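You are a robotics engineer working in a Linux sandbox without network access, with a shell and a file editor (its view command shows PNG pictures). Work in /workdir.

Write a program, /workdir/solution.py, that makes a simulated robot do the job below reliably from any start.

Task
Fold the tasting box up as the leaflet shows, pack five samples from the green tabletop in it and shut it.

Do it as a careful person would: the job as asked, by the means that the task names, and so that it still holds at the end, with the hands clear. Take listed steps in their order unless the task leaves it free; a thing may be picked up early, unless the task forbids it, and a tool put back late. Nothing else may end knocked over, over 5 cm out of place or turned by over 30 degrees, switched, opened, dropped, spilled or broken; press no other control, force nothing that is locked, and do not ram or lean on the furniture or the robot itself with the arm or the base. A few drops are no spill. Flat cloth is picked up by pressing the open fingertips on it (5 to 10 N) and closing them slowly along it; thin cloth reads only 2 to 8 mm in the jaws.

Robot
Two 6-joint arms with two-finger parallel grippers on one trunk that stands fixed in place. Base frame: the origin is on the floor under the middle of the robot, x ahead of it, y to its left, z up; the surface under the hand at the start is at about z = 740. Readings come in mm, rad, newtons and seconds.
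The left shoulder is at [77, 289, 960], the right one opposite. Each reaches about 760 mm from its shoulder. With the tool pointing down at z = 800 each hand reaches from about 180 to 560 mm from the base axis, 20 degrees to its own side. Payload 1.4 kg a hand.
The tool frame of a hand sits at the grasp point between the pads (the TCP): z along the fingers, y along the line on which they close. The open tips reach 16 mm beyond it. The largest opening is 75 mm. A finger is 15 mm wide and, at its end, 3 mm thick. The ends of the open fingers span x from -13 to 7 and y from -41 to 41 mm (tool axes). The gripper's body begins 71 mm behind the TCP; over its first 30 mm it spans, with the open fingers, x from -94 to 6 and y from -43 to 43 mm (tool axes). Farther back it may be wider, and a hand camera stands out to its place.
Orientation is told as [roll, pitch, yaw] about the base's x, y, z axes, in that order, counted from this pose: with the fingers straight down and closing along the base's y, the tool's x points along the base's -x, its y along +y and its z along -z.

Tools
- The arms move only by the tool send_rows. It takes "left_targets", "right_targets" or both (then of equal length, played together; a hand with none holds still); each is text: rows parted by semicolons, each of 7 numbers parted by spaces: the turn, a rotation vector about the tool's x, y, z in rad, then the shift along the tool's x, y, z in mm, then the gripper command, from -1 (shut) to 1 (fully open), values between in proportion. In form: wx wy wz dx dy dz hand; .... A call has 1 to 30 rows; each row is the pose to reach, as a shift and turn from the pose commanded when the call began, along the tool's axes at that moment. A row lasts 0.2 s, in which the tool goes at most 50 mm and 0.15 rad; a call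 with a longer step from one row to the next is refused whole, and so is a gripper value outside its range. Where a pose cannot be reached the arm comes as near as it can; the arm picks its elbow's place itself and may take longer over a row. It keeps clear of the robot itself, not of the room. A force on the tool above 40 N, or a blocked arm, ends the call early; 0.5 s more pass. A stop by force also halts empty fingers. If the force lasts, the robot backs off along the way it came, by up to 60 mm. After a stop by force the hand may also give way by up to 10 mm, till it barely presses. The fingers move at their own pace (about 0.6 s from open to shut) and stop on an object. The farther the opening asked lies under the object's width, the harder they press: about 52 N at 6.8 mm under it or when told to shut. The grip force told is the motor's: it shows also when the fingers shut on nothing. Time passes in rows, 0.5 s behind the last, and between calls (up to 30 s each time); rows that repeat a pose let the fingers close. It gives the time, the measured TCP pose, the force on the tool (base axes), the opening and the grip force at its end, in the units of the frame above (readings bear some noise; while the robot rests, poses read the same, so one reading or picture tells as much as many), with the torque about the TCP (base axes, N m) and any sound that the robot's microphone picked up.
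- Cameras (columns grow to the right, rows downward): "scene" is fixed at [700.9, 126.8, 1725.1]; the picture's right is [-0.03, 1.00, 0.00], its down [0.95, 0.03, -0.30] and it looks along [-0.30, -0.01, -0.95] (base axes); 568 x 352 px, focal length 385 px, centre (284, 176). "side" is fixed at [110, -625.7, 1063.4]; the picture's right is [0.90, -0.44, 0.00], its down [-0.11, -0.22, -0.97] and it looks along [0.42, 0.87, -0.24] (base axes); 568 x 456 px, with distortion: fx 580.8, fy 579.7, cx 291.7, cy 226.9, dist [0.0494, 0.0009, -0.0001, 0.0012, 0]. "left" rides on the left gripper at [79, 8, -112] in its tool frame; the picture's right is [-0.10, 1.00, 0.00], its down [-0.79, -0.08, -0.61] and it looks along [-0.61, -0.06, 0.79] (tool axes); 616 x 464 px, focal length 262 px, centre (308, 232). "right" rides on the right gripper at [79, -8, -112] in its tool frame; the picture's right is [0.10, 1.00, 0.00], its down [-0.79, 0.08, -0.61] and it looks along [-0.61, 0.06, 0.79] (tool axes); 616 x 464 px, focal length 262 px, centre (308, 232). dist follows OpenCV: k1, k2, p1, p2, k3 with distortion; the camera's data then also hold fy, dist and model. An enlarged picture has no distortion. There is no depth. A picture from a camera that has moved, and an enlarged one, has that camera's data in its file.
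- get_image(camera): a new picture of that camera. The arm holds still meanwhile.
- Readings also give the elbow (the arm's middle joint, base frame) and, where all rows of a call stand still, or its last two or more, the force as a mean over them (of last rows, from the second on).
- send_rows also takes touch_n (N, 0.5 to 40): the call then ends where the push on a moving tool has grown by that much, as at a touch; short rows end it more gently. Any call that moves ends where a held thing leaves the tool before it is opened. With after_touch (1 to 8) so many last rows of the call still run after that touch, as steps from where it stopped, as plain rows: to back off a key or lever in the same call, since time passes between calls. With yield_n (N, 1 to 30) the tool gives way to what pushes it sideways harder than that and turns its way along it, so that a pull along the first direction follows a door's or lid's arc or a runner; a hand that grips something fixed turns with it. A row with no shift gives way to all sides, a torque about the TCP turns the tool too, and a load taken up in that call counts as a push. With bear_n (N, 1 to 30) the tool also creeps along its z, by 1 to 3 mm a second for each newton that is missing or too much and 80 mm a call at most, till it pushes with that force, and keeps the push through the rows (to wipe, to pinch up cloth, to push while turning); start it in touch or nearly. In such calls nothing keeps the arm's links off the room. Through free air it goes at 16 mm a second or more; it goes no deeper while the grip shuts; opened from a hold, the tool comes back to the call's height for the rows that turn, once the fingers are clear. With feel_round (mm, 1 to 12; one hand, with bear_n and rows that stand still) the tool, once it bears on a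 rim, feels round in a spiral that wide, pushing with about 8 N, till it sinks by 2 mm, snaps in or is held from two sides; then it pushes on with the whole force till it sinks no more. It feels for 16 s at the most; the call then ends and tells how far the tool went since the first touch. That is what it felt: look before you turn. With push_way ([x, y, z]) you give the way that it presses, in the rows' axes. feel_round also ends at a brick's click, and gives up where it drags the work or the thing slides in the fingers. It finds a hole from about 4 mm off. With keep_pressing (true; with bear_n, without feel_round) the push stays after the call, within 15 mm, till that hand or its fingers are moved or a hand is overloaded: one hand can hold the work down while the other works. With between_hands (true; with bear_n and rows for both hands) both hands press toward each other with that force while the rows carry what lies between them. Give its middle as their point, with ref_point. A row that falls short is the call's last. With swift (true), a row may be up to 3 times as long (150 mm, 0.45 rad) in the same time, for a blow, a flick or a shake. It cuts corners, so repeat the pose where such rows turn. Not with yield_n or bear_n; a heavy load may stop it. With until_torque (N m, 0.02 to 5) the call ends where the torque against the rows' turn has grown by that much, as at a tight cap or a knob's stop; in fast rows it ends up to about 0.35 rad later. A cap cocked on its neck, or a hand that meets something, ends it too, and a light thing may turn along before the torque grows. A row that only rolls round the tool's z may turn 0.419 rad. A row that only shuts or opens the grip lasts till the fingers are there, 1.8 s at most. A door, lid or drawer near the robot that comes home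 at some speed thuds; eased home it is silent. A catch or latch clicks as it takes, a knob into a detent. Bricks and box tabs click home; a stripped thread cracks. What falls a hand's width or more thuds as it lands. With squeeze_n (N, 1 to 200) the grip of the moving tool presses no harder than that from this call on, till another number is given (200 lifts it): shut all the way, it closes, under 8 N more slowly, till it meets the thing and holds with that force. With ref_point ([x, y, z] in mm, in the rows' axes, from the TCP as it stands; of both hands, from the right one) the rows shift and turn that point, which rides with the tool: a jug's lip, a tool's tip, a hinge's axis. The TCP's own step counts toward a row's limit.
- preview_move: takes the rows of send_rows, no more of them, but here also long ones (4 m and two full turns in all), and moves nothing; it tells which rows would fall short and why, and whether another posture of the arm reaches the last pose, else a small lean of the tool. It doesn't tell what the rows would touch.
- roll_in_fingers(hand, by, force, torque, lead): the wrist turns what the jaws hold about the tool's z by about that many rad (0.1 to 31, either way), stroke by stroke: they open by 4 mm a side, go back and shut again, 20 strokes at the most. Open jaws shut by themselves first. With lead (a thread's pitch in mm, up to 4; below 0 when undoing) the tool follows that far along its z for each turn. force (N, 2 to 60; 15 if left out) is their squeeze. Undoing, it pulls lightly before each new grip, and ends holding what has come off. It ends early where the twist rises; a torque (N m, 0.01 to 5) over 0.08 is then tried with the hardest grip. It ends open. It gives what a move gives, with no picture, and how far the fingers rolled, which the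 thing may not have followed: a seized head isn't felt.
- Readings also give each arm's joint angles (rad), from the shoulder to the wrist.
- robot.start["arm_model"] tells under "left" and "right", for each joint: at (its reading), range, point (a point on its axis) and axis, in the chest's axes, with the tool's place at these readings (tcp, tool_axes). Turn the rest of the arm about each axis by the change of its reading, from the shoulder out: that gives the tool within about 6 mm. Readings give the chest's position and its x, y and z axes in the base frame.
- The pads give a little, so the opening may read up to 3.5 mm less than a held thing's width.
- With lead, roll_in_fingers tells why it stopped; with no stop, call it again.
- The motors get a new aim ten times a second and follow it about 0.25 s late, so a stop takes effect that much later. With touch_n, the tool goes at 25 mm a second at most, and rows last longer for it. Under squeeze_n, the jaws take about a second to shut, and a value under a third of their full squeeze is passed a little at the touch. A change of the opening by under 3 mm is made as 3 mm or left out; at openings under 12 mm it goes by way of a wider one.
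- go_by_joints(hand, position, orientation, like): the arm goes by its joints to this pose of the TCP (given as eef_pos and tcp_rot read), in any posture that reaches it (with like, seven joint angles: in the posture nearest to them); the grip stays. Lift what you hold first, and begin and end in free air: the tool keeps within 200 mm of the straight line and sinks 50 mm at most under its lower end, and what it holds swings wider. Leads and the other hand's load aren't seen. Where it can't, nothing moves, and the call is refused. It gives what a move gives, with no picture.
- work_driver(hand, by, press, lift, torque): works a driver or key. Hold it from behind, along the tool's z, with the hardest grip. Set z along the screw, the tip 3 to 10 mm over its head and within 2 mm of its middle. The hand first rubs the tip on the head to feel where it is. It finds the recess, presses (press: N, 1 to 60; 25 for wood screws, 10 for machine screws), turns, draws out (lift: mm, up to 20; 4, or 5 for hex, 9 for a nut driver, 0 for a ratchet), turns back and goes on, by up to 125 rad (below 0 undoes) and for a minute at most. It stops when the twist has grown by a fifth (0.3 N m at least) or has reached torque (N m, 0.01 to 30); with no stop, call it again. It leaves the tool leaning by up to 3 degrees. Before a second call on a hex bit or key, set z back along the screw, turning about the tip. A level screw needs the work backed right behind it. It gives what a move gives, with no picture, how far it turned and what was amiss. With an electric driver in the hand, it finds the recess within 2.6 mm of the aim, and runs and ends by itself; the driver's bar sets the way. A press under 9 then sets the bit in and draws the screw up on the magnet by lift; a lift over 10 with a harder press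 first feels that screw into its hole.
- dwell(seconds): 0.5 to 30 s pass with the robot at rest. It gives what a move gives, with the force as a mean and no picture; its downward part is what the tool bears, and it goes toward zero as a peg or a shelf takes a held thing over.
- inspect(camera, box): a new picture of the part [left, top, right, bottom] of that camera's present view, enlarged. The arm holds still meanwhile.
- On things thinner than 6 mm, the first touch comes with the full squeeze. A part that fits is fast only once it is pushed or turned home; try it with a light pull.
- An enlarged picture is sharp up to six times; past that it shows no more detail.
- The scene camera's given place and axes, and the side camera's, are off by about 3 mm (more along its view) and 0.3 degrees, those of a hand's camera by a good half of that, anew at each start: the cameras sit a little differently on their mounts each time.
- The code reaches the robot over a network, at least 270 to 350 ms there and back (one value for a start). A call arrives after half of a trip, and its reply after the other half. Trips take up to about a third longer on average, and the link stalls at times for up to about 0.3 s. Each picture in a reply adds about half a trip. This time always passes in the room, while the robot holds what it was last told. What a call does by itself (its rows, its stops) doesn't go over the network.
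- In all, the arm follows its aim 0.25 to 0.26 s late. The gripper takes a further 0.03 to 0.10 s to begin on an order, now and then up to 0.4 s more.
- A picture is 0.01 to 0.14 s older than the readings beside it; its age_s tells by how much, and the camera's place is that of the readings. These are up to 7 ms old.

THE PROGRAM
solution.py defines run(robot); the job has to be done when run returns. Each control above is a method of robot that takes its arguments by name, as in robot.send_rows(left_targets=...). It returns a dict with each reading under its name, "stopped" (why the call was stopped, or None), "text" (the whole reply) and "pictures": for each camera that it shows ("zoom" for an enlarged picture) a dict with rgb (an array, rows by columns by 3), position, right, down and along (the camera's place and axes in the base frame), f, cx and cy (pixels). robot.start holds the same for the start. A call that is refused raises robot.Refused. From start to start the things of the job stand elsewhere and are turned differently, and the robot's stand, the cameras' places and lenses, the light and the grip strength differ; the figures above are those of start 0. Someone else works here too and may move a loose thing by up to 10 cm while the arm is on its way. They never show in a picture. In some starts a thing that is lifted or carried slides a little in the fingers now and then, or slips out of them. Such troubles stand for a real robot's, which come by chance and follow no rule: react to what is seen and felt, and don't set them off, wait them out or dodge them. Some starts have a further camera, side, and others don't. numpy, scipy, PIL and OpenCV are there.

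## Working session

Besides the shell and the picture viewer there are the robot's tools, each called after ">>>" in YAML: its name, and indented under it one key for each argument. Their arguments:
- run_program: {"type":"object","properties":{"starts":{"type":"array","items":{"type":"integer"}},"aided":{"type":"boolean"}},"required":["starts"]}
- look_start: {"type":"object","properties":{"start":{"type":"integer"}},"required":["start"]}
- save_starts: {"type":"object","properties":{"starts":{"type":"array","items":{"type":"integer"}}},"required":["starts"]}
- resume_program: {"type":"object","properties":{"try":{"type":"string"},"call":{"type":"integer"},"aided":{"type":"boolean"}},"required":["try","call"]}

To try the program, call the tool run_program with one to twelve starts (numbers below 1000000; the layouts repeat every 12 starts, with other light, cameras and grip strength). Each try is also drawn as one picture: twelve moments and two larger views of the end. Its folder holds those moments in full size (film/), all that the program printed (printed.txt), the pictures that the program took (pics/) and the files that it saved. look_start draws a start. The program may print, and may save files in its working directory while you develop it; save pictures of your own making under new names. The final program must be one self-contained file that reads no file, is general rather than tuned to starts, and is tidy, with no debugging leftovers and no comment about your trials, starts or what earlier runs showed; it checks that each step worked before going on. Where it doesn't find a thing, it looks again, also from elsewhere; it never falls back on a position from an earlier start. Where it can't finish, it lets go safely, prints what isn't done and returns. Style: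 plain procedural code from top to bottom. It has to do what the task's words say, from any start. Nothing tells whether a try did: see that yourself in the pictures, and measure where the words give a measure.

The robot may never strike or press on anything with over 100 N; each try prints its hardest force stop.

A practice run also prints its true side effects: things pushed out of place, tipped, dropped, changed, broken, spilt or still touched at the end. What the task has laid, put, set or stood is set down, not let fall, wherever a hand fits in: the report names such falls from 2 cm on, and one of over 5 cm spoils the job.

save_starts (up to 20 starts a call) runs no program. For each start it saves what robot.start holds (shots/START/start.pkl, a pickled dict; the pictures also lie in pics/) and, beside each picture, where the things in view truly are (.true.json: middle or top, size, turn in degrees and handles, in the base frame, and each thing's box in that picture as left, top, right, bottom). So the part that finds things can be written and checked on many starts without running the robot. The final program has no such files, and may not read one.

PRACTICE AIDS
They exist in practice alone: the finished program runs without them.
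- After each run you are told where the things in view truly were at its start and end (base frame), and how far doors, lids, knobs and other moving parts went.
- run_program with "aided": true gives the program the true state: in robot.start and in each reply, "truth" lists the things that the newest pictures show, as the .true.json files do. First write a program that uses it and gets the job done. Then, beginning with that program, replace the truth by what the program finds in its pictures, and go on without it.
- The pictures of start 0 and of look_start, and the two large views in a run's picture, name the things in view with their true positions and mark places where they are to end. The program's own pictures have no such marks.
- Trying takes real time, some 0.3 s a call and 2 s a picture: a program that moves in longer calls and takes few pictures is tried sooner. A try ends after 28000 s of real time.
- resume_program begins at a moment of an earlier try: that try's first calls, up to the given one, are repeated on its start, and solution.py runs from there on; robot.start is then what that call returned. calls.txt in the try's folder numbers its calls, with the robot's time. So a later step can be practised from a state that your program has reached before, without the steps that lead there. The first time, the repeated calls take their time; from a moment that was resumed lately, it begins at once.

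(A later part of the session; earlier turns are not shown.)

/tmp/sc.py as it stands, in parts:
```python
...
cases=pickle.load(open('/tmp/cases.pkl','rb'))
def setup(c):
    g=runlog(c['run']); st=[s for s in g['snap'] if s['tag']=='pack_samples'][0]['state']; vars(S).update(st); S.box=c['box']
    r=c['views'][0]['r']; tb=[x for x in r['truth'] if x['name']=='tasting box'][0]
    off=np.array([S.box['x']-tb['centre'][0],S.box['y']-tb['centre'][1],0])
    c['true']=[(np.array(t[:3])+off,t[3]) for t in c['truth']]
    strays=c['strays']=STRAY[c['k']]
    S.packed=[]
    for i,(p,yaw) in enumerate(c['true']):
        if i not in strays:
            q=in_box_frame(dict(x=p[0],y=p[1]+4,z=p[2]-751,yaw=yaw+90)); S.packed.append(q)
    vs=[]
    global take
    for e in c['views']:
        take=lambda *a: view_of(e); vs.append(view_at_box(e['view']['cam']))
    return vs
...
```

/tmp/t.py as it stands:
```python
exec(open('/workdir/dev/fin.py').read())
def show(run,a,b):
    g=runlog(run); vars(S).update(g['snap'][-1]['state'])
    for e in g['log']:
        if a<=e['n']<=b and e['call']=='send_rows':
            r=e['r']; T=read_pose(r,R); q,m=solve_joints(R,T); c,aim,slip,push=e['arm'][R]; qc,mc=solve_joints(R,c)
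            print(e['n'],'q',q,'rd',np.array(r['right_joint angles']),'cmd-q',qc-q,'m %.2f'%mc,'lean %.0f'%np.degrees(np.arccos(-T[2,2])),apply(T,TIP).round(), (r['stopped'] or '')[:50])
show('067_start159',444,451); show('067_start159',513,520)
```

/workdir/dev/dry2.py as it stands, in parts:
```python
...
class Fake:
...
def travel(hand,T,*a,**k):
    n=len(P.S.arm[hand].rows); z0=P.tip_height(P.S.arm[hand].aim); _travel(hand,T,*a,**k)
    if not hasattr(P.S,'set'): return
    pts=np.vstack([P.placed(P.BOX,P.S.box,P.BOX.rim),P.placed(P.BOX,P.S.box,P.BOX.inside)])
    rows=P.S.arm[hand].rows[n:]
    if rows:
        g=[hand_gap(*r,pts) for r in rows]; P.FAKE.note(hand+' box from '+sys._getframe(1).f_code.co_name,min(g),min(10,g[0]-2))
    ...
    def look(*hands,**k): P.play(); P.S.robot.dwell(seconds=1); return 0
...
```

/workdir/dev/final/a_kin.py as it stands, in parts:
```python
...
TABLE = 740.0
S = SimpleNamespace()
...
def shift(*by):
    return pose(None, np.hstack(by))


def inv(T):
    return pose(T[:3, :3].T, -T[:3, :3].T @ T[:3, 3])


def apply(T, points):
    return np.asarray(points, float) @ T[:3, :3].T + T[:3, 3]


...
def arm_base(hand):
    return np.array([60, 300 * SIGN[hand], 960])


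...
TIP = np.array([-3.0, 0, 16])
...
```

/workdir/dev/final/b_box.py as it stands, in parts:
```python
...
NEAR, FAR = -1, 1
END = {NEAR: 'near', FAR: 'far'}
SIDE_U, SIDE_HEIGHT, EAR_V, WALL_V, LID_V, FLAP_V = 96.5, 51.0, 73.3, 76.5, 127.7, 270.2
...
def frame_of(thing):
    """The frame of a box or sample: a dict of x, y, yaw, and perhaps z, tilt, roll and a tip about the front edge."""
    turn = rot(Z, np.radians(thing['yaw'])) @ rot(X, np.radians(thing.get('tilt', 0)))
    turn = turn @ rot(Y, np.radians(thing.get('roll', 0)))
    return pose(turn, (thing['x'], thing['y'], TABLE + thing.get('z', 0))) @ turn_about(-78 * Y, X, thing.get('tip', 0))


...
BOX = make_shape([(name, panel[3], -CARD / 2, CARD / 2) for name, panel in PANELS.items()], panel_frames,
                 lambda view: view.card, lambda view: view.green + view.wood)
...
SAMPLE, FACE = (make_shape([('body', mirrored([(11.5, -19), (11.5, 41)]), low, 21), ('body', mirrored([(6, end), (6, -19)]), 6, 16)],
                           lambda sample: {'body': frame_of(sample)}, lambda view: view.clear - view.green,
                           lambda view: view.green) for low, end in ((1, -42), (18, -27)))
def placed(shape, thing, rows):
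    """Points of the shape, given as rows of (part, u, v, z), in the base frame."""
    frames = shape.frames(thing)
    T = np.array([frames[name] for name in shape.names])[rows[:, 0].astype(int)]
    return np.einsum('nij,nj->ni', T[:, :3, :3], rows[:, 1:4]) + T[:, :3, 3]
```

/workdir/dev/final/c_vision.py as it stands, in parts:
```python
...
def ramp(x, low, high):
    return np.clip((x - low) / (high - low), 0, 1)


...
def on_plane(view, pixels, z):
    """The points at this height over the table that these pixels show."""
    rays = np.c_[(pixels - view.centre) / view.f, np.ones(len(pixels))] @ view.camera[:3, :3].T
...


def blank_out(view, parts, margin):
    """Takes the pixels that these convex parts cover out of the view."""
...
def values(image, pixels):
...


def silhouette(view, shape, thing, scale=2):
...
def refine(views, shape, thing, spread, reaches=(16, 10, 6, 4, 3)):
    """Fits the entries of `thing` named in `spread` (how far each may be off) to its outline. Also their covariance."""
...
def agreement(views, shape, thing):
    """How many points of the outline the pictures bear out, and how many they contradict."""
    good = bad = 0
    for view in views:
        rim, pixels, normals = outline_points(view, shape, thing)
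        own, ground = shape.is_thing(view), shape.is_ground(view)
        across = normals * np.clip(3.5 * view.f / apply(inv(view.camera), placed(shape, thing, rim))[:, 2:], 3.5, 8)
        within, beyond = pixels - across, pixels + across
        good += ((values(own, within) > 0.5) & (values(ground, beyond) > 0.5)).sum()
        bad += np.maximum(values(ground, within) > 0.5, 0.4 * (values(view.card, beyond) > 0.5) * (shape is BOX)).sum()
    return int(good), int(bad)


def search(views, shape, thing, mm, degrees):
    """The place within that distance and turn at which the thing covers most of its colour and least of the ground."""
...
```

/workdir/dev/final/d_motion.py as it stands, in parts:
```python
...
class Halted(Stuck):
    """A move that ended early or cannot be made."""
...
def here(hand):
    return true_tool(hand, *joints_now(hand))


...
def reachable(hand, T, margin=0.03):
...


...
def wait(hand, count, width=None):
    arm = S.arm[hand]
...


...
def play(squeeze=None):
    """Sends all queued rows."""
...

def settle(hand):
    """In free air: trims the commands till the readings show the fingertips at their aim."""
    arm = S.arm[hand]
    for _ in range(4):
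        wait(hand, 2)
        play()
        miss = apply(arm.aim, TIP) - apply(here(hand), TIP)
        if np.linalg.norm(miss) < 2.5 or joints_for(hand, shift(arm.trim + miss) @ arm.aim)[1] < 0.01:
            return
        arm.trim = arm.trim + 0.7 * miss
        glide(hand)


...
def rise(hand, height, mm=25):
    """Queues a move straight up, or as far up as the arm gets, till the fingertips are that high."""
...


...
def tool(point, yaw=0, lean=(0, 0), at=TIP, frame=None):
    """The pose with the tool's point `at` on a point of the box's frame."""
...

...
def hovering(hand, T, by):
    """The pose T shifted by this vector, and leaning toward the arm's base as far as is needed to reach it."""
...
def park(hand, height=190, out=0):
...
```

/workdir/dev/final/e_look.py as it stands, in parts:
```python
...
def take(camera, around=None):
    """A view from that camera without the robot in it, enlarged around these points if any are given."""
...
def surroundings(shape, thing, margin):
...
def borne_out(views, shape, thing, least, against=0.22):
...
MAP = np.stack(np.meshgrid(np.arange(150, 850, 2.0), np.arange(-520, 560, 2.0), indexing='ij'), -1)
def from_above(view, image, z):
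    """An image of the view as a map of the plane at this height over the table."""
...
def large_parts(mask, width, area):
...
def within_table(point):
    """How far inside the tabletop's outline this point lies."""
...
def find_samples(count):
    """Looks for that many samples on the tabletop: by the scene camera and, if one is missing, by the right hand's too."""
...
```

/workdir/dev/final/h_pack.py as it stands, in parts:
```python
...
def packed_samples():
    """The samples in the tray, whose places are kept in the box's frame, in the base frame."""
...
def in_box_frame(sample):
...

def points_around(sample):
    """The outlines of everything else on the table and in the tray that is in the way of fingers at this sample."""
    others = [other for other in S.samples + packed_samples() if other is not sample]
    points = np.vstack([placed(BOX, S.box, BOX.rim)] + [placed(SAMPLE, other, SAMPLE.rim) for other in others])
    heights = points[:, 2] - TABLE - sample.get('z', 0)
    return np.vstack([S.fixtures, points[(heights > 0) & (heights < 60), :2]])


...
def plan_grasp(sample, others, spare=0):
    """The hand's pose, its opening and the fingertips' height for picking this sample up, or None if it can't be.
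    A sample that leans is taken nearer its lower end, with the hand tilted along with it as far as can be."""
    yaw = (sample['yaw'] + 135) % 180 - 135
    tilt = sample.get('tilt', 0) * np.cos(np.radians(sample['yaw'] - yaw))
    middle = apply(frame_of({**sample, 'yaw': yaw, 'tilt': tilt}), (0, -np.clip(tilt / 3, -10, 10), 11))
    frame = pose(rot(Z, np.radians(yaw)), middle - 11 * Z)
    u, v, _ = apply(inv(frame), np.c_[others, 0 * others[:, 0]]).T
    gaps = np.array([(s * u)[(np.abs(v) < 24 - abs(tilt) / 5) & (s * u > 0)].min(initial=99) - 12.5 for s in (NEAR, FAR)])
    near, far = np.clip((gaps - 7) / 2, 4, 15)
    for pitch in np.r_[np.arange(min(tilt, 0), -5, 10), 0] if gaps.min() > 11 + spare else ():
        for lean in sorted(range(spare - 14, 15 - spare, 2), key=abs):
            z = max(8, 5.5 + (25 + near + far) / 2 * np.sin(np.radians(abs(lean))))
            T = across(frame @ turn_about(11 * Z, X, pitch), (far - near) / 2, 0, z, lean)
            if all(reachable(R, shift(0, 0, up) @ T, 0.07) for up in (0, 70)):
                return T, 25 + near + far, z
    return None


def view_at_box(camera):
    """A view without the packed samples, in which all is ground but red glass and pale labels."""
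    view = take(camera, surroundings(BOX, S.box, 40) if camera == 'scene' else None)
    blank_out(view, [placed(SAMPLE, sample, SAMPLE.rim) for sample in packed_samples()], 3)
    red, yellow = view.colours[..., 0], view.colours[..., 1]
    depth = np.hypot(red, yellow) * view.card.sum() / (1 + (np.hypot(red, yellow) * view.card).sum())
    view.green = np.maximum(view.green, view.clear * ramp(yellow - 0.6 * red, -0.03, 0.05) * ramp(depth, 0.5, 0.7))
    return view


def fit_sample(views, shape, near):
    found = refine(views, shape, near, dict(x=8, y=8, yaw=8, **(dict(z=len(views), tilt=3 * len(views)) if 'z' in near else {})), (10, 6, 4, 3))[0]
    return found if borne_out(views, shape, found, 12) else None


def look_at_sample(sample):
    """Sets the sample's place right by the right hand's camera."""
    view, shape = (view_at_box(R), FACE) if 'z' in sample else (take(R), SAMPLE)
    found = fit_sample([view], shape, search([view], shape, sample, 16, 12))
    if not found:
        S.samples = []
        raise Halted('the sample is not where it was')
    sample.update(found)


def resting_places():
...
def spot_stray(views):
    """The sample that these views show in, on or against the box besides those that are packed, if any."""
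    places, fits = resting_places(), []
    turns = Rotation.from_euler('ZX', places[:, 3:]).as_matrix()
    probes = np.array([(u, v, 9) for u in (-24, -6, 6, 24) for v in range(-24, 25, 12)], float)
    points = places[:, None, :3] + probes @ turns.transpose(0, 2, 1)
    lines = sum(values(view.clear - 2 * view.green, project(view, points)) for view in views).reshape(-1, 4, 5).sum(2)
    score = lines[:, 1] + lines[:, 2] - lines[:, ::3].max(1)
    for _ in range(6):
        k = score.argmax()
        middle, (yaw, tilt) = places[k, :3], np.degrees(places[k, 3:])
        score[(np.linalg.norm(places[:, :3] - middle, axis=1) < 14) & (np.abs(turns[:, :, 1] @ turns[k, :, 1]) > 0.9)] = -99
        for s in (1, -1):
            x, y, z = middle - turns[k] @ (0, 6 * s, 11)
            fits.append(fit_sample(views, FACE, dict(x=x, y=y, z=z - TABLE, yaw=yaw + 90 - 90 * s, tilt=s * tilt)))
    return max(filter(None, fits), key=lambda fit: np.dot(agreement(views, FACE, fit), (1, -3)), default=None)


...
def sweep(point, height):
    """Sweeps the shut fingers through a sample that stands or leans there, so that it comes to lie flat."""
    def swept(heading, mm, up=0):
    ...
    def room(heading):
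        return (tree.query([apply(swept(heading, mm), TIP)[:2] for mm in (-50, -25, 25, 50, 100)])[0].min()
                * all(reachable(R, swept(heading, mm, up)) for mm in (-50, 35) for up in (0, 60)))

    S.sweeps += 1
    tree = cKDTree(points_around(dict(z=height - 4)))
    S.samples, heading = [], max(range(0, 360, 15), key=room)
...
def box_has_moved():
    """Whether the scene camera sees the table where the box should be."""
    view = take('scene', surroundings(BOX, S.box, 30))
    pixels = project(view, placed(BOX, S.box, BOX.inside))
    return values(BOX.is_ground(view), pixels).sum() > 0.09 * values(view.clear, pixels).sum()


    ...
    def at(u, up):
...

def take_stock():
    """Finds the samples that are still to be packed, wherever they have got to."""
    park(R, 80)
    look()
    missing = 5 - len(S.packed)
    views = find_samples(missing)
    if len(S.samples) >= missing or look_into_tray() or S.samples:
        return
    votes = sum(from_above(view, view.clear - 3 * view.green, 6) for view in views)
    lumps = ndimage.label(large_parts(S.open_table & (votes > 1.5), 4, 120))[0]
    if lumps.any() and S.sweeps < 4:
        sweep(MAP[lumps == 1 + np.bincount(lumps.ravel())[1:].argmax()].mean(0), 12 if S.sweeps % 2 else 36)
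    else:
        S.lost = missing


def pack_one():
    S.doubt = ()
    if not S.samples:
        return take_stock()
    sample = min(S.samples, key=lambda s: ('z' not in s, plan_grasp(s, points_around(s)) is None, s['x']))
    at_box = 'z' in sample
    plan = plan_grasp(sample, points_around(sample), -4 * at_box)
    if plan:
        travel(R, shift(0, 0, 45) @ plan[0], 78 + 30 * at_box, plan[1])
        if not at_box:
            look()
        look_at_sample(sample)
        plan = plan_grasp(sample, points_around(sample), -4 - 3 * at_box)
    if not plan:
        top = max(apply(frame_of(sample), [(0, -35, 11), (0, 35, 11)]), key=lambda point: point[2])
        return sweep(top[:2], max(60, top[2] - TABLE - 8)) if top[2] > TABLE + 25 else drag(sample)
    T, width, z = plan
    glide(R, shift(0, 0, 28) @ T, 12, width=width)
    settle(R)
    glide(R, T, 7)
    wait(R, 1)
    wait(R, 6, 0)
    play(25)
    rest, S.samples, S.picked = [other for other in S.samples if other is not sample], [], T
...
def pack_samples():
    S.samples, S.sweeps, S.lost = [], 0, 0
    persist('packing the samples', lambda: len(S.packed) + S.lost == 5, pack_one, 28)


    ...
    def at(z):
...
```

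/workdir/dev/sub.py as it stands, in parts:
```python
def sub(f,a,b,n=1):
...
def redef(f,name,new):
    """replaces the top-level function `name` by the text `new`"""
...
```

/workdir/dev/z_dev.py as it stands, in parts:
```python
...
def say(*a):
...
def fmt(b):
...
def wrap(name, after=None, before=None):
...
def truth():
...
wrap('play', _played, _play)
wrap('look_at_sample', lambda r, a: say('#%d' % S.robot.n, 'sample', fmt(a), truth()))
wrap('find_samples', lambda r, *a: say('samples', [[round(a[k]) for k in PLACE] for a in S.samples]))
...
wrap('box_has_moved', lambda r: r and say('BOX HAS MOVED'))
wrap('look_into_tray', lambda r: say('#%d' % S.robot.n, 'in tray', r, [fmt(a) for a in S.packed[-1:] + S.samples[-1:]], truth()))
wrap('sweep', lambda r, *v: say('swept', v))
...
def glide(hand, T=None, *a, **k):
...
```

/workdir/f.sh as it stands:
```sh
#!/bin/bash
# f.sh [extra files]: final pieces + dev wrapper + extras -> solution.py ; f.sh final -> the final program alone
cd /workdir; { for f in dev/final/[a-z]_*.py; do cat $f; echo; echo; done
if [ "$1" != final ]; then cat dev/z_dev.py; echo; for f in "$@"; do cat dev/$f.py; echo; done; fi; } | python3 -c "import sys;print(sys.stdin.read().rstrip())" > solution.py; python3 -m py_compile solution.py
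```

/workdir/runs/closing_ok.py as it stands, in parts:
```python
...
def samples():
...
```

View /tmp/m.png

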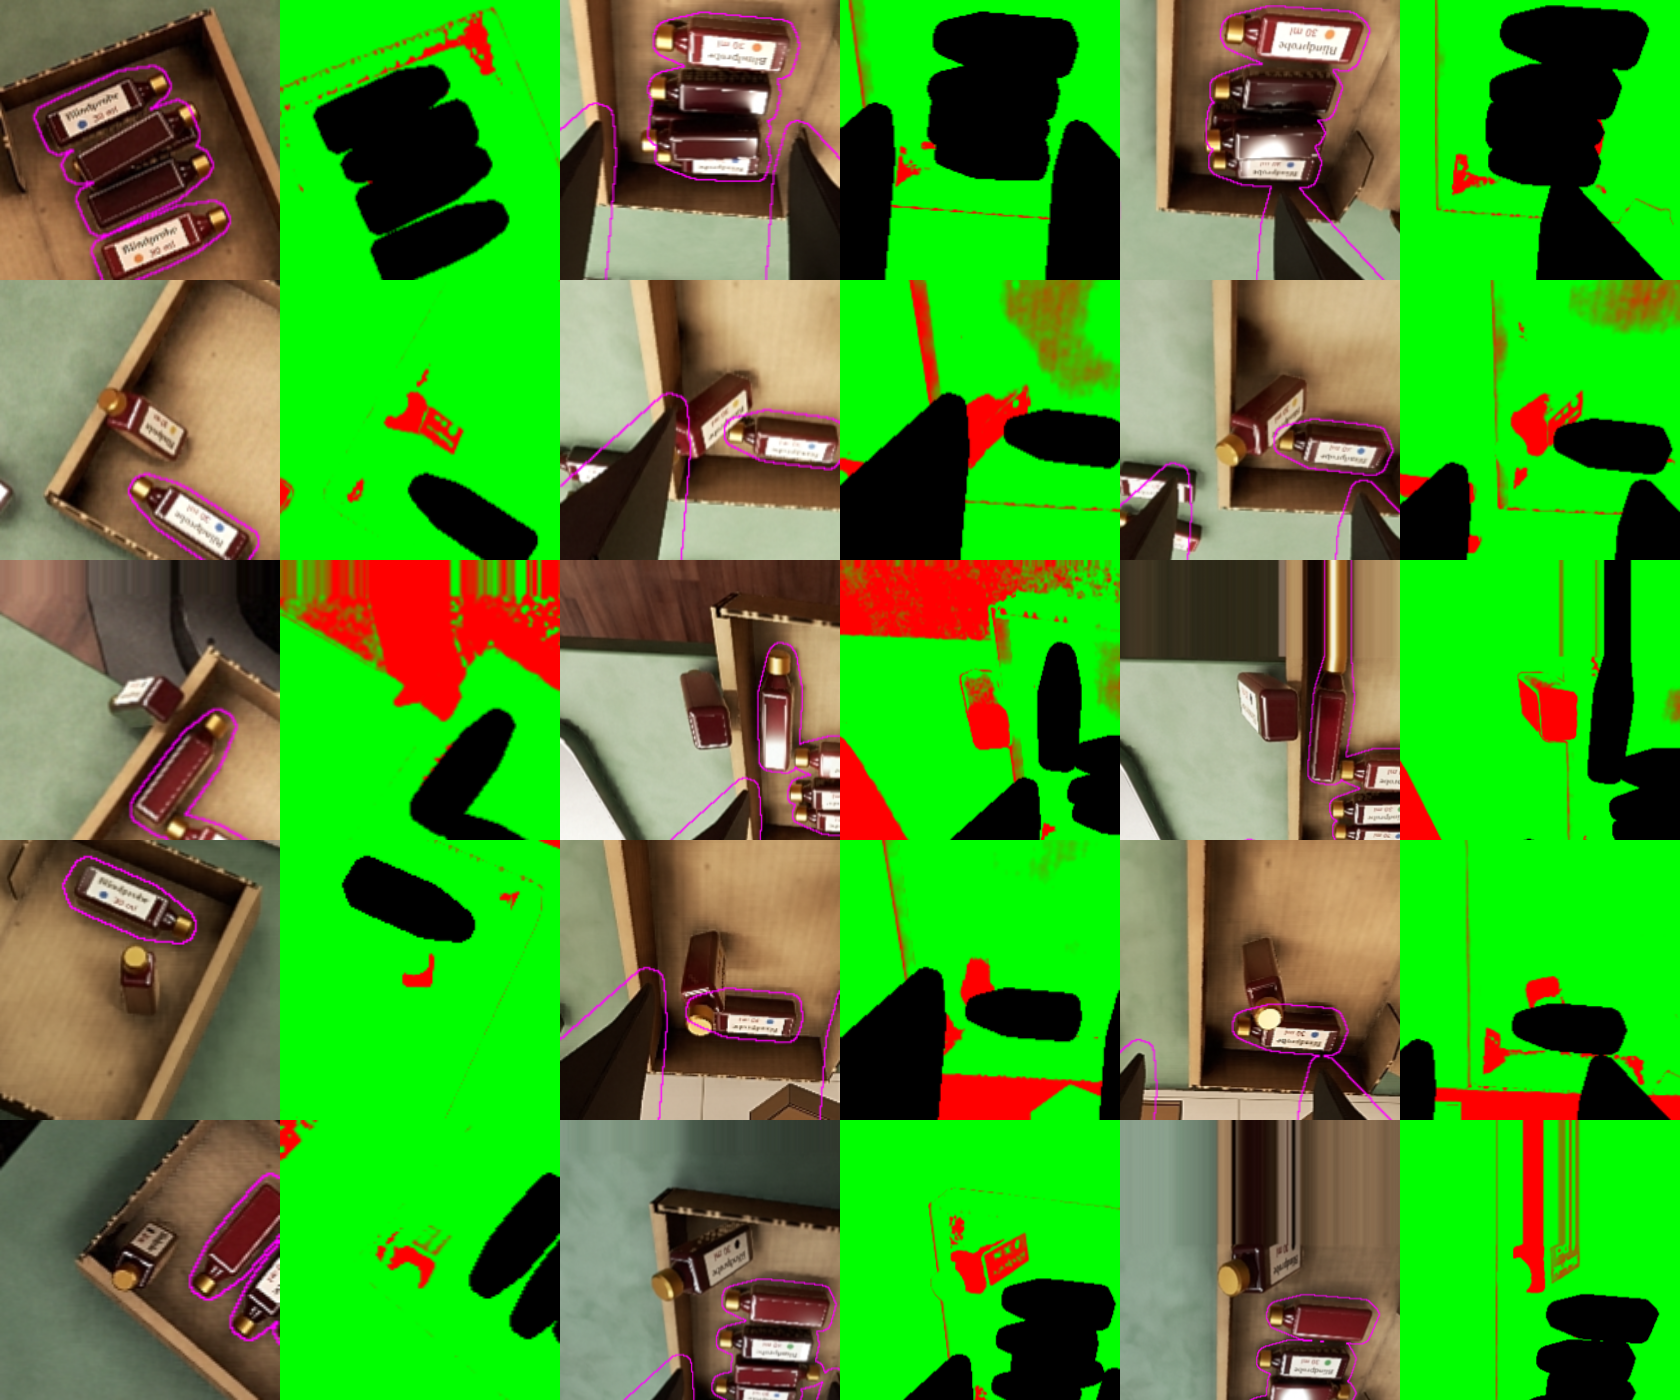

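```bash
cd /workdir && cat > /tmp/t2.py <<'E'
import sys; sys.argv=sys.argv[:1]
exec(open('/tmp/sc.py').read())
def standing(views):
    ok=(ndimage.distance_transform_edt(~S.covered)>8)&S.open_table
    best=[]
    for z in (50,60,70,80):
        votes=ndimage.gaussian_filter(sum(from_above(view,view.clear-2*view.green,z) for view in views),2)
        votes[~ok]=-9
        k=np.unravel_index(votes.argmax(),votes.shape); best.append((votes[k],z,MAP[k]))
    return max(best,key=lambda b:b[0])
for k,c in enumerate(cases):
    vs=setup(c)
    for v in vs:
        blank_out(v,[placed(SAMPLE,dict(x=x['centre'][0]+S.box['x']-[b for b in c['views'][0]['r']['truth'] if b['name']=='tasting box'][0]['centre'][0],y=x['centre'][1]+4,yaw=x['yaw']+90),SAMPLE.rim) for x in c['tr'] if np.hypot(x['centre'][0]-S.box['x'],x['centre'][1]-S.box['y'])>150],6)
    s,z,p=standing(vs); t=c['true'][c['strays'][0]][0] if c['strays'] else np.zeros(3)
    tl=[x['tilt'] for x in c['tr'] if abs(x['centre'][2]-t[2])<1.5][:1]
    print(k,'score %.1f z %d'%(s,z),p,'true',t,tl,'off %.0f'%np.hypot(*(p-t[:2])))
E
python3 /tmp/t2.py
```

```text
0 score 2.9 z 70 [568.  80.] true [429.99  37.23 780.  ] [44] off 144
1 score 3.0 z 70 [568.  80.] true [389.02  72.15 754.  ] [0] off 179
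2 score 2.6 z 50 [436.  46.] true [442.44  70.51 754.  ] [0] off 25
3 score 2.7 z 50 [428.  56.] true [436.64  68.38 754.  ] [0] off 15
4 score 1.5 z 80 [ 812. -306.] true [462.74  59.05 776.  ] [180] off 505
5 score 2.6 z 50 [436.  56.] true [442.58  60.62 754.  ] [0] off 8
6 score 2.9 z 50 [406. 112.] true [411.75 107.63 770.  ] [51] off 7
7 score 2.7 z 50 [456.  26.] true [451.91  27.56 784.  ] [57] off 4
8 score 2.9 z 50 [410.  24.] true [397.19  19.6  755.  ] [0] off 14
9 score 2.9 z 50 [406.  26.] true [397.71  24.39 755.  ] [0] off 8
10 score 2.9 z 70 [360.   4.] true [360.37  -9.62 782.  ] [67] off 14
11 score 2.4 z 80 [ 432. -120.] true [0. 0. 0.] [] off 448
12 score 2.9 z 50 [454.  30.] true [453.49  34.44 780.  ] [44] off 4
13 score 2.9 z 50 [398.  30.] true [397.46  35.6  779.  ] [42] off 6
14 score 2.8 z 50 [402.  34.] true [403.5   43.57 777.  ] [36] off 10
15 score 2.4 z 50 [402. 120.] true [402.49 109.56 767.  ] [19] off 10
16 score 3.0 z 80 [548.  72.] true [427.38  55.72 785.  ] [90] off 122
17 score 3.0 z 80 [548.  72.] true [371.14  91.75 754.  ] [0] off 178
18 score 1.9 z 70 [604.  76.] true [455.65  98.97 754.  ] [0] off 150
19 score 2.4 z 50 [368.  92.] true [370.56  86.91 754.  ] [0] off 6
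20 score 2.1 z 70 [604.  74.] true [352.62  36.   785.  ] [58] off 254
21 score 3.0 z 50 [444.  32.] true [440.89  39.41 778.  ] [39] off 8
22 score 3.0 z 50 [444.  34.] true [442.88  43.42 777.  ] [37] off 9
```

```bash
cd /workdir && cat dev/sub.py && cp -r dev/final /tmp/final_bak_1115 && cat > /tmp/ed.py <<'E'
exec(open('/workdir/dev/sub.py').read())
sub('c_vision','''        bad += np.maximum(values(ground, within) > 0.5, 0.4 * (values(view.card, beyond) > 0.5) * (shape is BOX)).sum()''',
'''        hollow = values(ground, within) > 0.5
        if shape is BOX:  # its thin dark gaps look like wood
            hollow = np.maximum(hollow & (values(ground, within - across) > 0.5), 0.4 * (values(view.card, beyond) > 0.5))
        bad += hollow.sum()''')
sub('d_motion','def settle(hand):','def settle(hand, mm=2.5):')
sub('d_motion','np.linalg.norm(miss) < 2.5 or','np.linalg.norm(miss) < mm or')
sub('h_pack','return values(BOX.is_ground(view), pixels).sum() > 0.09','return values(view.green, pixels).sum() > 0.07')
redef('h_pack','view_at_box','''def view_at_box(camera):
    """A view of the box and the open table without the known samples, in which all is ground but red glass and pale labels."""
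    view = take(camera, surroundings(BOX, S.box, 40) if camera == 'scene' else None)
    red, yellow = view.colours[..., 0], view.colours[..., 1]
    depth = np.hypot(red, yellow) * view.card.sum() / (1 + (np.hypot(red, yellow) * view.card).sum())
    cells = (on_plane(view, np.argwhere(depth >= 0)[:, ::-1], 0)[:, :2] - MAP[0, 0]) / 2
    table = values(ndimage.binary_erosion(S.open_table, iterations=5).astype(float), cells[:, ::-1]).reshape(depth.shape)
    view.clear *= (table > 0.5) | (silhouette(view, BOX, S.box, 1) > 0)
    view.green = view.clear * np.maximum(view.green, ramp(yellow - 0.6 * red, -0.03, 0.05) * ramp(depth, 0.5, 0.7))
    blank_out(view, [placed(SAMPLE, sample, SAMPLE.rim) for sample in S.samples + packed_samples()], 3)
    return view
''')
redef('h_pack','fit_sample','''def fit_sample(views, shape, near, **spread):
    found = refine(views, shape, near, dict(x=8, y=8, yaw=8, **spread), (10, 6, 4, 3))[0]
    return found if borne_out(views, shape, found, 12) else None
''')
redef('h_pack','look_at_sample','''def look_at_sample(sample):
    """Sets the place of a sample on the open table right by the right hand's camera."""
    if 'z' not in sample:
        views = [take(R)]
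        found = fit_sample(views, SAMPLE, search(views, SAMPLE, sample, 16, 12))
        if not found:
            S.samples = []
            raise Halted('the sample is not where it was')
        sample.update(found)
''')
sub('h_pack','tilt=s * tilt)))','tilt=s * tilt), z=3, tilt=9))')
redef('h_pack','look_into_tray','''def spot_upright(views):
    """Where these views agree that something stands as high as an upright sample's shoulder, and the height to meet it at."""
    votes = np.max([ndimage.gaussian_filter(sum(from_above(view, view.clear - 2 * view.green, z) for view in views), 2)
                    for z in (50, 60, 70, 80)], 0) * (np.linalg.norm(MAP - (S.box['x'], S.box['y']), axis=2) < 150)
    return (MAP.reshape(-1, 2)[votes.argmax()], 61) if votes.max() > 1.2 else None


def spot_lump(views):
    """Where these views show something unknown on the open table, and a height to meet it at."""
    for view in views:
        blank_out(view, [placed(SAMPLE, sample, SAMPLE.rim) for sample in S.samples], 4)
    votes = sum(from_above(view, view.clear - 3 * view.green, 6) for view in views)
    in_reach = np.linalg.norm(MAP - arm_base(R)[:2], axis=2) < 640
    lumps = ndimage.label(large_parts(S.open_table & in_reach & (votes > 1.5), 4, 120))[0]
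    if lumps.any():
        return MAP[lumps == 1 + np.bincount(lumps.ravel())[1:].argmax()].mean(0), 12 if S.sweeps % 2 else 36
    return None


def note_stray(sample):
    """A sample that has slipped at the box is to be set down anew, unless it lies in the tray where no finger gets at it."""
    u, v, z = np.abs(placed(SAMPLE, in_box_frame(sample), SAMPLE.rim)).max(0)
    inside = u < SIDE_U + 3 and v < WALL_V + 15 and z < TABLE + 55
    if inside and (S.tries_at_box > 5 or not (plan_grasp(sample, points_around(sample), -4) or drag_way(sample))):
        S.packed.append(in_box_frame(sample))
    else:
        S.samples.append(sample)
''')
sub('h_pack','''        return (tree.query([apply(swept(heading, mm), TIP)[:2] for mm in (-50, -25, 25, 50, 100)])[0].min()
                * all(reachable(R, swept(heading, mm, up)) for mm in (-50, 35) for up in (0, 60)))

    S.sweeps += 1
    tree = cKDTree(points_around(dict(z=height - 4)))''','''        spots = np.array([apply(swept(heading, mm), TIP)[:2] for mm in (-50, -25, 25, 50, 90)])
        return (min(fingers.query(spots[:3])[0].min(), 2 * fall.query(spots[2:])[0].min(), within_table(spots[-1]) - 60)
                - 999 * any(not reachable(R, swept(heading, mm, up)) for mm in (-50, 35) for up in (0, 60)))

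    S.sweeps += 1
    fingers, fall = (cKDTree(np.vstack([points_around(dict(z=z)), (0, 0)])) for z in (height - 4, min(height - 4, 30)))''')
redef('h_pack','drag','''def drag_way(sample):
    """The shortest free way along which the sample can be drawn to a place where it can be picked up, if there is one."""
    def moved(by):
        return {**sample, 'x': sample['x'] + by[0], 'y': sample['y'] + by[1]}

    def room(by):
        return tree.query(placed(SAMPLE, moved(by), SAMPLE.rim[::2])[:, :2])[0].min()

    others, at_box = points_around(sample), 'z' in sample
    tree, inward = cKDTree(others), np.arctan2(arm_base(R)[1] - sample['y'], arm_base(R)[0] - sample['x'])
    least = min(8, room((0, 0)) - 1)
    for mm in range(15 if at_box else 30, 260, 15):
        for angle in inward + np.radians((0, 20, -20, 45, -45, 90, -90, 135, -135, 180)):
            unit = np.array([np.cos(angle), np.sin(angle)])
            if (within_table(np.array([sample['x'], sample['y']]) + mm * unit) > 50
                    and all(room(part * unit) > least for part in range(5, mm + 11 - 10 * at_box, 5))
                    and plan_grasp(moved(mm * unit), others, 6 - 8 * at_box)):
                return mm, unit
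    return None


def drag(sample):
    """Presses the shut fingers on a sample that is too far off or too crowded, and draws it to a free place."""
    def on_top(mm, up):
        def leant(lean, up):
            point = np.r_[middle[:2] + mm * unit + max(0, lean) / 5 * outward, middle[2] + up]
            if 'z' in sample:
                return hovering(R, tool(point, S.box['yaw'] + 90, (0, -22), frame=np.eye(4)), 0 * Z)
            return tool(point, np.degrees(np.arctan2(*outward[::-1])) - 90, -lean * outward, frame=np.eye(4))

        return leant(next((lean for lean in sorted(range(-30, 64), key=abs)
                           if all(reachable(R, leant(lean, up), 0.05) for up in (-2, 26))), 64), up)

    free_way = drag_way(sample)
    if not free_way:
        S.samples = []
        raise Halted('there is no free way for a sample')
    (length, unit), middle = free_way, apply(frame_of(sample), (0, 0, 24))
    outward = (middle - arm_base(R))[:2] / np.linalg.norm((middle - arm_base(R))[:2])
    travel(R, on_top(0, 26), 78, 0)
    look_at_sample(sample)
    middle = apply(frame_of(sample), (0, 0, 24))
    glide(R, on_top(0, 14), 10)
    settle(R, 6)
    glide(R, on_top(0, 0), 3)
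    glide(R, push=-4.5 * Z, rows=3)
    for mm in range(15, length + 1, 15):
        wait(R, 1)
        play()
        if apply(here(R), TIP)[2] < middle[2] - 13:
            break
        glide(R, on_top(mm, 0), 6, push=np.r_[2.5 * unit, -4.5])
    wait(R, 2)
    glide(R, rows=2)
    rise(R, 80, 15)
    play()
    S.samples = []
''')
redef('h_pack','take_stock','''def take_stock():
    """Finds the samples that are still to be packed, wherever they have got to."""
    park(R, 80)
    look()
    missing = 5 - len(S.packed)
    of_table = find_samples(missing)
    if len(S.samples) >= missing:
        return
    of_box = [view_at_box('scene')]
    for spot in ((-35, -10, 130), (5, -45, 140)):
        travel(R, hovering(R, tool(spot, 0, (-8, 0)), 0 * Z), 130, 75)
        of_box.append(view_at_box(R))
    stray = spot_stray(of_box)
    hidden = not stray and S.sweeps < 4 and (spot_upright(of_box) or spot_lump(of_table))
    if stray:
        note_stray(stray)
    elif hidden:
        sweep(*hidden)
    elif not S.samples:
        S.lost = missing
''')
sub('h_pack','''    plan = plan_grasp(sample, points_around(sample), -4 * at_box)
    if plan:
        travel(R, shift(0, 0, 45) @ plan[0], 78 + 30 * at_box, plan[1])
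        if not at_box:
            look()
        look_at_sample(sample)
        plan = plan_grasp(sample, points_around(sample), -4 - 3 * at_box)
''','''    S.tries_at_box += at_box
    plan = plan_grasp(sample, points_around(sample), -4 * at_box)
    if plan:
        travel(R, shift(0, 0, 45) @ plan[0], 78 + 30 * at_box, plan[1])
        if not at_box:
            look()
            look_at_sample(sample)
            plan = plan_grasp(sample, points_around(sample), -4)
''')
sub('h_pack','max(60, top[2] - TABLE - 8)) if top[2] > TABLE + 25 else drag(sample)','max(60, top[2] - TABLE - 8)) if top[2] > TABLE + 45 else drag(sample)')
sub('h_pack','S.samples, S.sweeps, S.lost = [], 0, 0','S.samples, S.sweeps, S.tries_at_box, S.lost = [], 0, 0, 0')
sub('h_pack','pack_one, 28)','pack_one, 40)')
s=open('/workdir/dev/z_dev.py').read()
s=s.replace("wrap('look_into_tray', lambda r: say('#%d' % S.robot.n, 'in tray', r, [fmt(a) for a in S.packed[-1:] + S.samples[-1:]], truth()))",
"wrap('spot_stray', lambda r, v: say('#%d' % S.robot.n, 'in tray', bool(r), [r and fmt(r)], truth()))\nwrap('note_stray', lambda r, a: say('stray', 'to pick' if a in S.samples else 'ACCEPTED'))\nwrap('drag_way', lambda r, a: say('drag way', r))")
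open('/workdir/dev/z_dev.py','w').write(s)
E
python3 /tmp/ed.py && cat > /tmp/t2.py <<'E'
import sys; sys.argv=sys.argv[:1]
exec(open('/tmp/sc.py').read())
for k,c in enumerate(cases):
    S.samples=[]; vs=setup(c)
    tb=[b for b in c['views'][0]['r']['truth'] if b['name']=='tasting box'][0]['centre']
    S.samples=[dict(x=x['centre'][0]+S.box['x']-tb[0],y=x['centre'][1]+S.box['y']-tb[1],yaw=x['yaw']+90) for x in c['tr'] if np.hypot(x['centre'][0]-S.box['x'],x['centre'][1]-S.box['y'])>150 and x['centre'][2]>700]
    for v in vs: blank_out(v,[placed(SAMPLE,s,SAMPLE.rim) for s in S.samples],3)
    t=c['true'][c['strays'][0]][0] if c['strays'] else np.zeros(3)
    t0=time.time(); f=spot_stray(vs); S.tries_at_box=0
    if f:
        m=apply(frame_of(f),(0,0,11)); p=plan_grasp(f,points_around(f),-4); w=None if p else drag_way(f)
        print(k,'stray off',(m-t).round(),'tilt %.0f'%f['tilt'],'plan',p and (round(p[1]),round(p[2])),'way',w,'top %.0f'%(apply(frame_of(f), [(0, -35, 11), (0, 35, 11)])[:,2].max()-TABLE),'%.1fs'%(time.time()-t0))
    else:
        u=spot_upright(vs); print(k,'upright',u and (u[0]-t[:2]).round())
E
sed -i 's/vars(S).update(st); S.box=c/vars(S).update(st); S.samples=[]; S.box=c/' /tmp/sc.py; python3 /tmp/t2.py; python3 /tmp/t.py >/dev/null
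```

```text
def sub(f,a,b,n=1):
    f=f if '/' in f else [x for x in __import__('glob').glob('/workdir/dev/final/'+f+'_*.py')][0]
    s=open(f).read(); assert s.count(a)>=1,(f,a); open(f,'w').write(s.replace(a,b) if n==0 else s.replace(a,b,n))
def redef(f,name,new):
    """replaces the top-level function `name` by the text `new`"""
    import re
    f=f if '/' in f else [x for x in __import__('glob').glob('/workdir/dev/final/'+f+'_*.py')][0]
    s=open(f).read(); i=s.index('def %s('%name) if s.startswith('def %s('%name) else s.index('\ndef %s('%name)+1
    m=re.search(r'\n\n\n\S',s[i:]); j=i+m.start()+3 if m else len(s)
    open(f,'w').write((s[:i]+(new.strip('\n')+'\n\n\n' if new else '')+s[j:]).rstrip('\n')+'\n')
0 score 2.9 z 70 [568.  80.] true [429.99  37.23 780.  ] [44] off 144
1 score 3.0 z 70 [568.  80.] true [389.02  72.15 754.  ] [0] off 179
2 score 2.6 z 50 [436.  46.] true [442.44  70.51 754.  ] [0] off 25
3 score 2.7 z 50 [428.  56.] true [436.64  68.38 754.  ] [0] off 15
4 score 1.5 z 80 [ 812. -306.] true [462.74  59.05 776.  ] [180] off 505
5 score 2.6 z 50 [436.  56.] true [442.58  60.62 754.  ] [0] off 8
6 score 2.9 z 50 [406. 112.] true [411.75 107.63 770.  ] [51] off 7
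7 score 2.7 z 50 [456.  26.] true [451.91  27.56 784.  ] [57] off 4
8 score 2.9 z 50 [410.  24.] true [397.19  19.6  755.  ] [0] off 14
9 score 2.9 z 50 [406.  26.] true [397.71  24.39 755.  ] [0] off 8
10 score 2.9 z 70 [360.   4.] true [360.37  -9.62 782.  ] [67] off 14
11 score 2.4 z 80 [ 432. -120.] true [0. 0. 0.] [] off 448
12 score 2.9 z 50 [454.  30.] true [453.49  34.44 780.  ] [44] off 4
13 score 2.9 z 50 [398.  30.] true [397.46  35.6  779.  ] [42] off 6
14 score 2.8 z 50 [402.  34.] true [403.5   43.57 777.  ] [36] off 10
15 score 2.4 z 50 [402. 120.] true [402.49 109.56 767.  ] [19] off 10
16 score 3.0 z 80 [548.  72.] true [427.38  55.72 785.  ] [90] off 122
17 score 3.0 z 80 [548.  72.] true [371.14  91.75 754.  ] [0] off 178
18 score 1.9 z 70 [604.  76.] true [455.65  98.97 754.  ] [0] off 150
19 score 2.4 z 50 [368.  92.] true [370.56  86.91 754.  ] [0] off 6
20 score 2.1 z 70 [604.  74.] true [352.62  36.   785.  ] [58] off 254
21 score 3.0 z 50 [444.  32.] true [440.89  39.41 778.  ] [39] off 8
22 score 3.0 z 50 [444.  34.] true [442.88  43.42 777.  ] [37] off 9Traceback (most recent call last):
  File "/tmp/ed.py", line 2, in <module>
    sub('c_vision','''        bad += np.maximum(values(ground, within) > 0.5, 0.4 * (values(view.card, beyond) > 0.5) * (shape is BOX)).sum()''',
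    ~~~^^^^^^^^^^^^^^^^^^^^^^^^^^^^^^^^^^^^^^^^^^^^^^^^^^^^^^^^^^^^^^^^^^^^^^^^^^^^^^^^^^^^^^^^^^^^^^^^^^^^^^^^^^^^^^^^^^^^^^^^^^^^^^^^^^^^^^^^^^
    '''        hollow = values(ground, within) > 0.5
    ^^^^^^^^^^^^^^^^^^^^^^^^^^^^^^^^^^^^^^^^^^^^^^^^
            if shape is BOX:  # its thin dark gaps look like wood
            ^^^^^^^^^^^^^^^^^^^^^^^^^^^^^^^^^^^^^^^^^^^^^^^^^^^^^
                hollow = np.maximum(hollow & (values(ground, within - across) > 0.5), 0.4 * (values(view.card, beyond) > 0.5))
                ^^^^^^^^^^^^^^^^^^^^^^^^^^^^^^^^^^^^^^^^^^^^^^^^^^^^^^^^^^^^^^^^^^^^^^^^^^^^^^^^^^^^^^^^^^^^^^^^^^^^^^^^^^^^^^
            bad += hollow.sum()''')
            ^^^^^^^^^^^^^^^^^^^^^^^
  File "<string>", line 2, in sub
IndexError: list index out of range
```

```bash
cd /workdir && sed -i "s/sub('c_vision'/sub('c'/; s/'d_motion'/'d'/g; s/'h_pack'/'h'/g" /tmp/ed.py && python3 /tmp/ed.py && cat > /tmp/t2.py <<'E'
import sys; sys.argv=sys.argv[:1]
exec(open('/tmp/sc.py').read())
for k,c in enumerate(cases):
    S.samples=[]; vs=setup(c)
    tb=[b for b in c['views'][0]['r']['truth'] if b['name']=='tasting box'][0]['centre']
    S.samples=[dict(x=x['centre'][0]+S.box['x']-tb[0],y=x['centre'][1]+S.box['y']-tb[1],yaw=x['yaw']+90) for x in c['tr'] if np.hypot(x['centre'][0]-S.box['x'],x['centre'][1]-S.box['y'])>150 and x['centre'][2]>700]
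    for v in vs: blank_out(v,[placed(SAMPLE,s,SAMPLE.rim) for s in S.samples],3)
    t=c['true'][c['strays'][0]][0] if c['strays'] else np.zeros(3)
    t0=time.time(); f=spot_stray(vs); S.tries_at_box=0
    if f:
        m=apply(frame_of(f),(0,0,11)); p=plan_grasp(f,points_around(f),-4); w=None if p else drag_way(f)
        print(k,'stray off',(m-t).round(),'tilt %.0f'%f['tilt'],'plan',p and (round(p[1]),round(p[2])),'way',w,'top %.0f'%(apply(frame_of(f), [(0, -35, 11), (0, 35, 11)])[:,2].max()-TABLE),'%.1fs'%(time.time()-t0))
    else:
        u=spot_upright(vs); print(k,'upright',u and (u[0]-t[:2]).round())
E
python3 /tmp/t2.py
```

```text
0 stray off [-1.  0.  5.] tilt -52 plan (55, 10) way None top 73 0.7s
1 stray off [ 1. -0.  1.] tilt -2 plan None way (15, array([-0.66, -0.75])) top 16 0.6s
2 stray off [-2.  2.  2.] tilt 6 plan (48, 8) way None top 20 0.6s
3 stray off [-2.  2.  1.] tilt 0 plan (51, 8) way None top 15 0.6s
4 upright [ 29. -55.]
5 stray off [ 3. -0. -1.] tilt -3 plan None way (15, array([-0.68,  0.73])) top 15 0.6s
6 stray off [ 3. -1. -8.] tilt -16 plan None way (15, array([1.  , 0.07])) top 31 0.6s
7 upright [ 4. -2.]
8 stray off [ 1.  2. -2.] tilt 3 plan (40, 8) way None top 15 0.6s
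9 stray off [ 0. -0. -4.] tilt 2 plan (40, 8) way None top 13 0.6s
10 upright [ 2. 18.]
11 upright None
12 stray off [ 2. 11. -6.] tilt 40 plan (55, 11) way None top 56 0.6s
13 stray off [2. 1. 0.] tilt -38 plan (55, 8) way None top 61 0.6s
14 stray off [-0. 13. -9.] tilt 25 plan None way (15, array([-1.  , -0.01])) top 42 0.6s
15 stray off [ 3.  2. 10.] tilt -35 plan (55, 11) way None top 57 0.6s
16 upright [ 1. -2.]
17 stray off [ 2. -2.  0.] tilt -1 plan (44, 8) way None top 15 0.6s
18 stray off [-0.  4. -1.] tilt -1 plan None way (15, array([-0.7 , -0.71])) top 14 0.6s
19 stray off [ 1.  1. -0.] tilt 2 plan (47, 8) way None top 15 0.6s
20 upright [-3. -4.]
21 stray off [ -1.  14. -17.] tilt 22 plan (50, 8) way None top 35 0.6s
22 stray off [ -2.  13. -14.] tilt 23 plan (49, 8) way None top 36 0.6s
```

```bash
cd /workdir && cat > /tmp/ed.py <<'E'
exec(open('/workdir/dev/sub.py').read())
redef('h','points_around','''def points_around(sample):
    """The outlines of everything else that is in the way of fingers at this sample, with their heights over its foot."""
    others = [other for other in S.samples + packed_samples() if other is not sample]
    points = np.vstack([placed(BOX, S.box, BOX.rim)] + [placed(SAMPLE, other, SAMPLE.rim) for other in others])
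    points[:, 2] -= TABLE + sample.get('z', 0)
    return np.vstack([np.c_[S.fixtures, np.full(len(S.fixtures), 20)], points[(points[:, 2] > 0) & (points[:, 2] < 60)]])
''')
sub('h','''    u, v, _ = apply(inv(frame), np.c_[others, 0 * others[:, 0]]).T
    gaps = np.array([(s * u)[(np.abs(v) < 24 - abs(tilt) / 5) & (s * u > 0)].min(initial=99) - 12.5 for s in (NEAR, FAR)])
''','''    (u, v, _), flare = apply(inv(frame), others).T, 0.3 * np.maximum(others[:, 2] - 22, 0)
    gaps = np.array([(s * u - flare)[(np.abs(v) < 24 - abs(tilt) / 5) & (s * u > 0)].min(initial=99) - 12.5 for s in END])
''')
sub('h','cKDTree(np.vstack([points_around(dict(z=z)), (0, 0)]))','cKDTree(points_around(dict(z=z))[:, :2])')
sub('h','tree, inward = cKDTree(others),','tree, inward = cKDTree(others[:, :2]),')
E
python3 /tmp/ed.py; python3 /tmp/t2.py | cut -c1-90; cat d12.sh; ./f.sh; ./d12.sh 2>&1 | tail -14 | cut -c1-200
```

```text
0 stray off [-1.  0.  5.] tilt -52 plan (55, 10) way None top 73 0.7s
1 stray off [ 1. -0.  1.] tilt -2 plan None way (15, array([-0.66, -0.75])) top 16 0.6s
2 stray off [-2.  2.  2.] tilt 6 plan (48, 8) way None top 20 0.6s
3 stray off [-2.  2.  1.] tilt 0 plan (51, 8) way None top 15 0.6s
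4 upright [ 29. -55.]
5 stray off [ 3. -0. -1.] tilt -3 plan None way (30, array([-0.68,  0.73])) top 15 0.6s
6 stray off [ 3. -1. -8.] tilt -16 plan None way (15, array([1.  , 0.07])) top 31 0.6s
7 upright [ 4. -2.]
8 stray off [ 1.  2. -2.] tilt 3 plan None way None top 15 0.6s
9 stray off [ 0. -0. -4.] tilt 2 plan None way None top 13 0.6s
10 upright [ 2. 18.]
11 upright None
12 stray off [ 2. 11. -6.] tilt 40 plan (55, 11) way None top 56 0.6s
13 stray off [2. 1. 0.] tilt -38 plan (55, 8) way None top 61 0.6s
14 stray off [-0. 13. -9.] tilt 25 plan None way (15, array([-1.  , -0.01])) top 42 0.6s
15 stray off [ 3.  2. 10.] tilt -35 plan (55, 11) way None top 57 0.6s
16 upright [ 1. -2.]
17 stray off [ 2. -2.  0.] tilt -1 plan (40, 8) way None top 15 0.6s
18 stray off [-0.  4. -1.] tilt -1 plan None way (15, array([-0.7 , -0.71])) top 14 0.6s
19 stray off [ 1.  1. -0.] tilt 2 plan (42, 8) way None top 15 0.6s
20 upright [-3. -4.]
21 stray off [ -1.  14. -17.] tilt 22 plan (50, 8) way None top 35 0.6s
22 stray off [ -2.  13. -14.] tilt 23 plan (49, 8) way None top 36 0.6s
#!/bin/bash
# dry run on several starts (default all 12), two at a time
cd /workdir; a=(${@:-0 1 2 3 4 5 6 7 8 9 10 11}); h=$(( (${#a[@]}+1)/2 )); : > /tmp/d2
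V=1 python3 dev/dry2.py ${a[@]:0:$h} > /tmp/d1 2>&1 &
[ ${#a[@]} -gt 1 ] && V=1 python3 dev/dry2.py ${a[@]:$h} > /tmp/d2 2>&1; wait
cat /tmp/d1 /tmp/d2 | grep -v "^ *[0-9]* *#\|====\|blank x\|samples \[\|table edge\|place.*fs=" | grep -v "~~~\|^$\|^  File\|^    " | cut -c1-300 | awk '!s[$0]++' | head -36
 648 drag way (75, array([-0.9, -0.3]))
reached END rs#4 tei#87 ff#118 rbw#134 fwaf#154 ps#188 sl#236 wall 21
== start 7 time 720 calls 252 pics 10 cpu 21 {('turn_ears_in', 'right leaflet'): (6, 89)}
reached END rs#4 tei#92 ff#128 rbw#144 fwaf#164 ps#198 sl#246 wall 23
== start 8 time 744 calls 262 pics 10 cpu 23 {}
   5 place x=395 y=160 yaw=-5 room 68
== start 9 time 715 calls 252 pics 10 cpu 22 {}
 106 place ns=80 x=395 y=160 yaw=0 room 81
reached END rs#4 tei#91 ff#127 rbw#144 fwaf#164 ps#198 sl#257 wall 24
== start 10 time 767 calls 273 pics 11 cpu 24 {}
   5 place x=415 y=160 yaw=6 room 31
 668 drag way (90, array([-0.9, -0.4]))
reached END rs#4 tei#82 ff#118 rbw#134 fwaf#154 ps#188 sl#236 wall 21
== start 11 time 715 calls 252 pics 10 cpu 21 {('raise_sides', 'left leaflet'): (6, 6)}
```

```bash
cd /workdir && grep -c "reached END" /tmp/d1 /tmp/d2; grep -h "STUCK\|CRASH" /tmp/d1 /tmp/d2
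cp /tmp/cases.py /tmp/sc.py /tmp/t2.py dev/
```

```text
/tmp/d1:6
/tmp/d2:6
```

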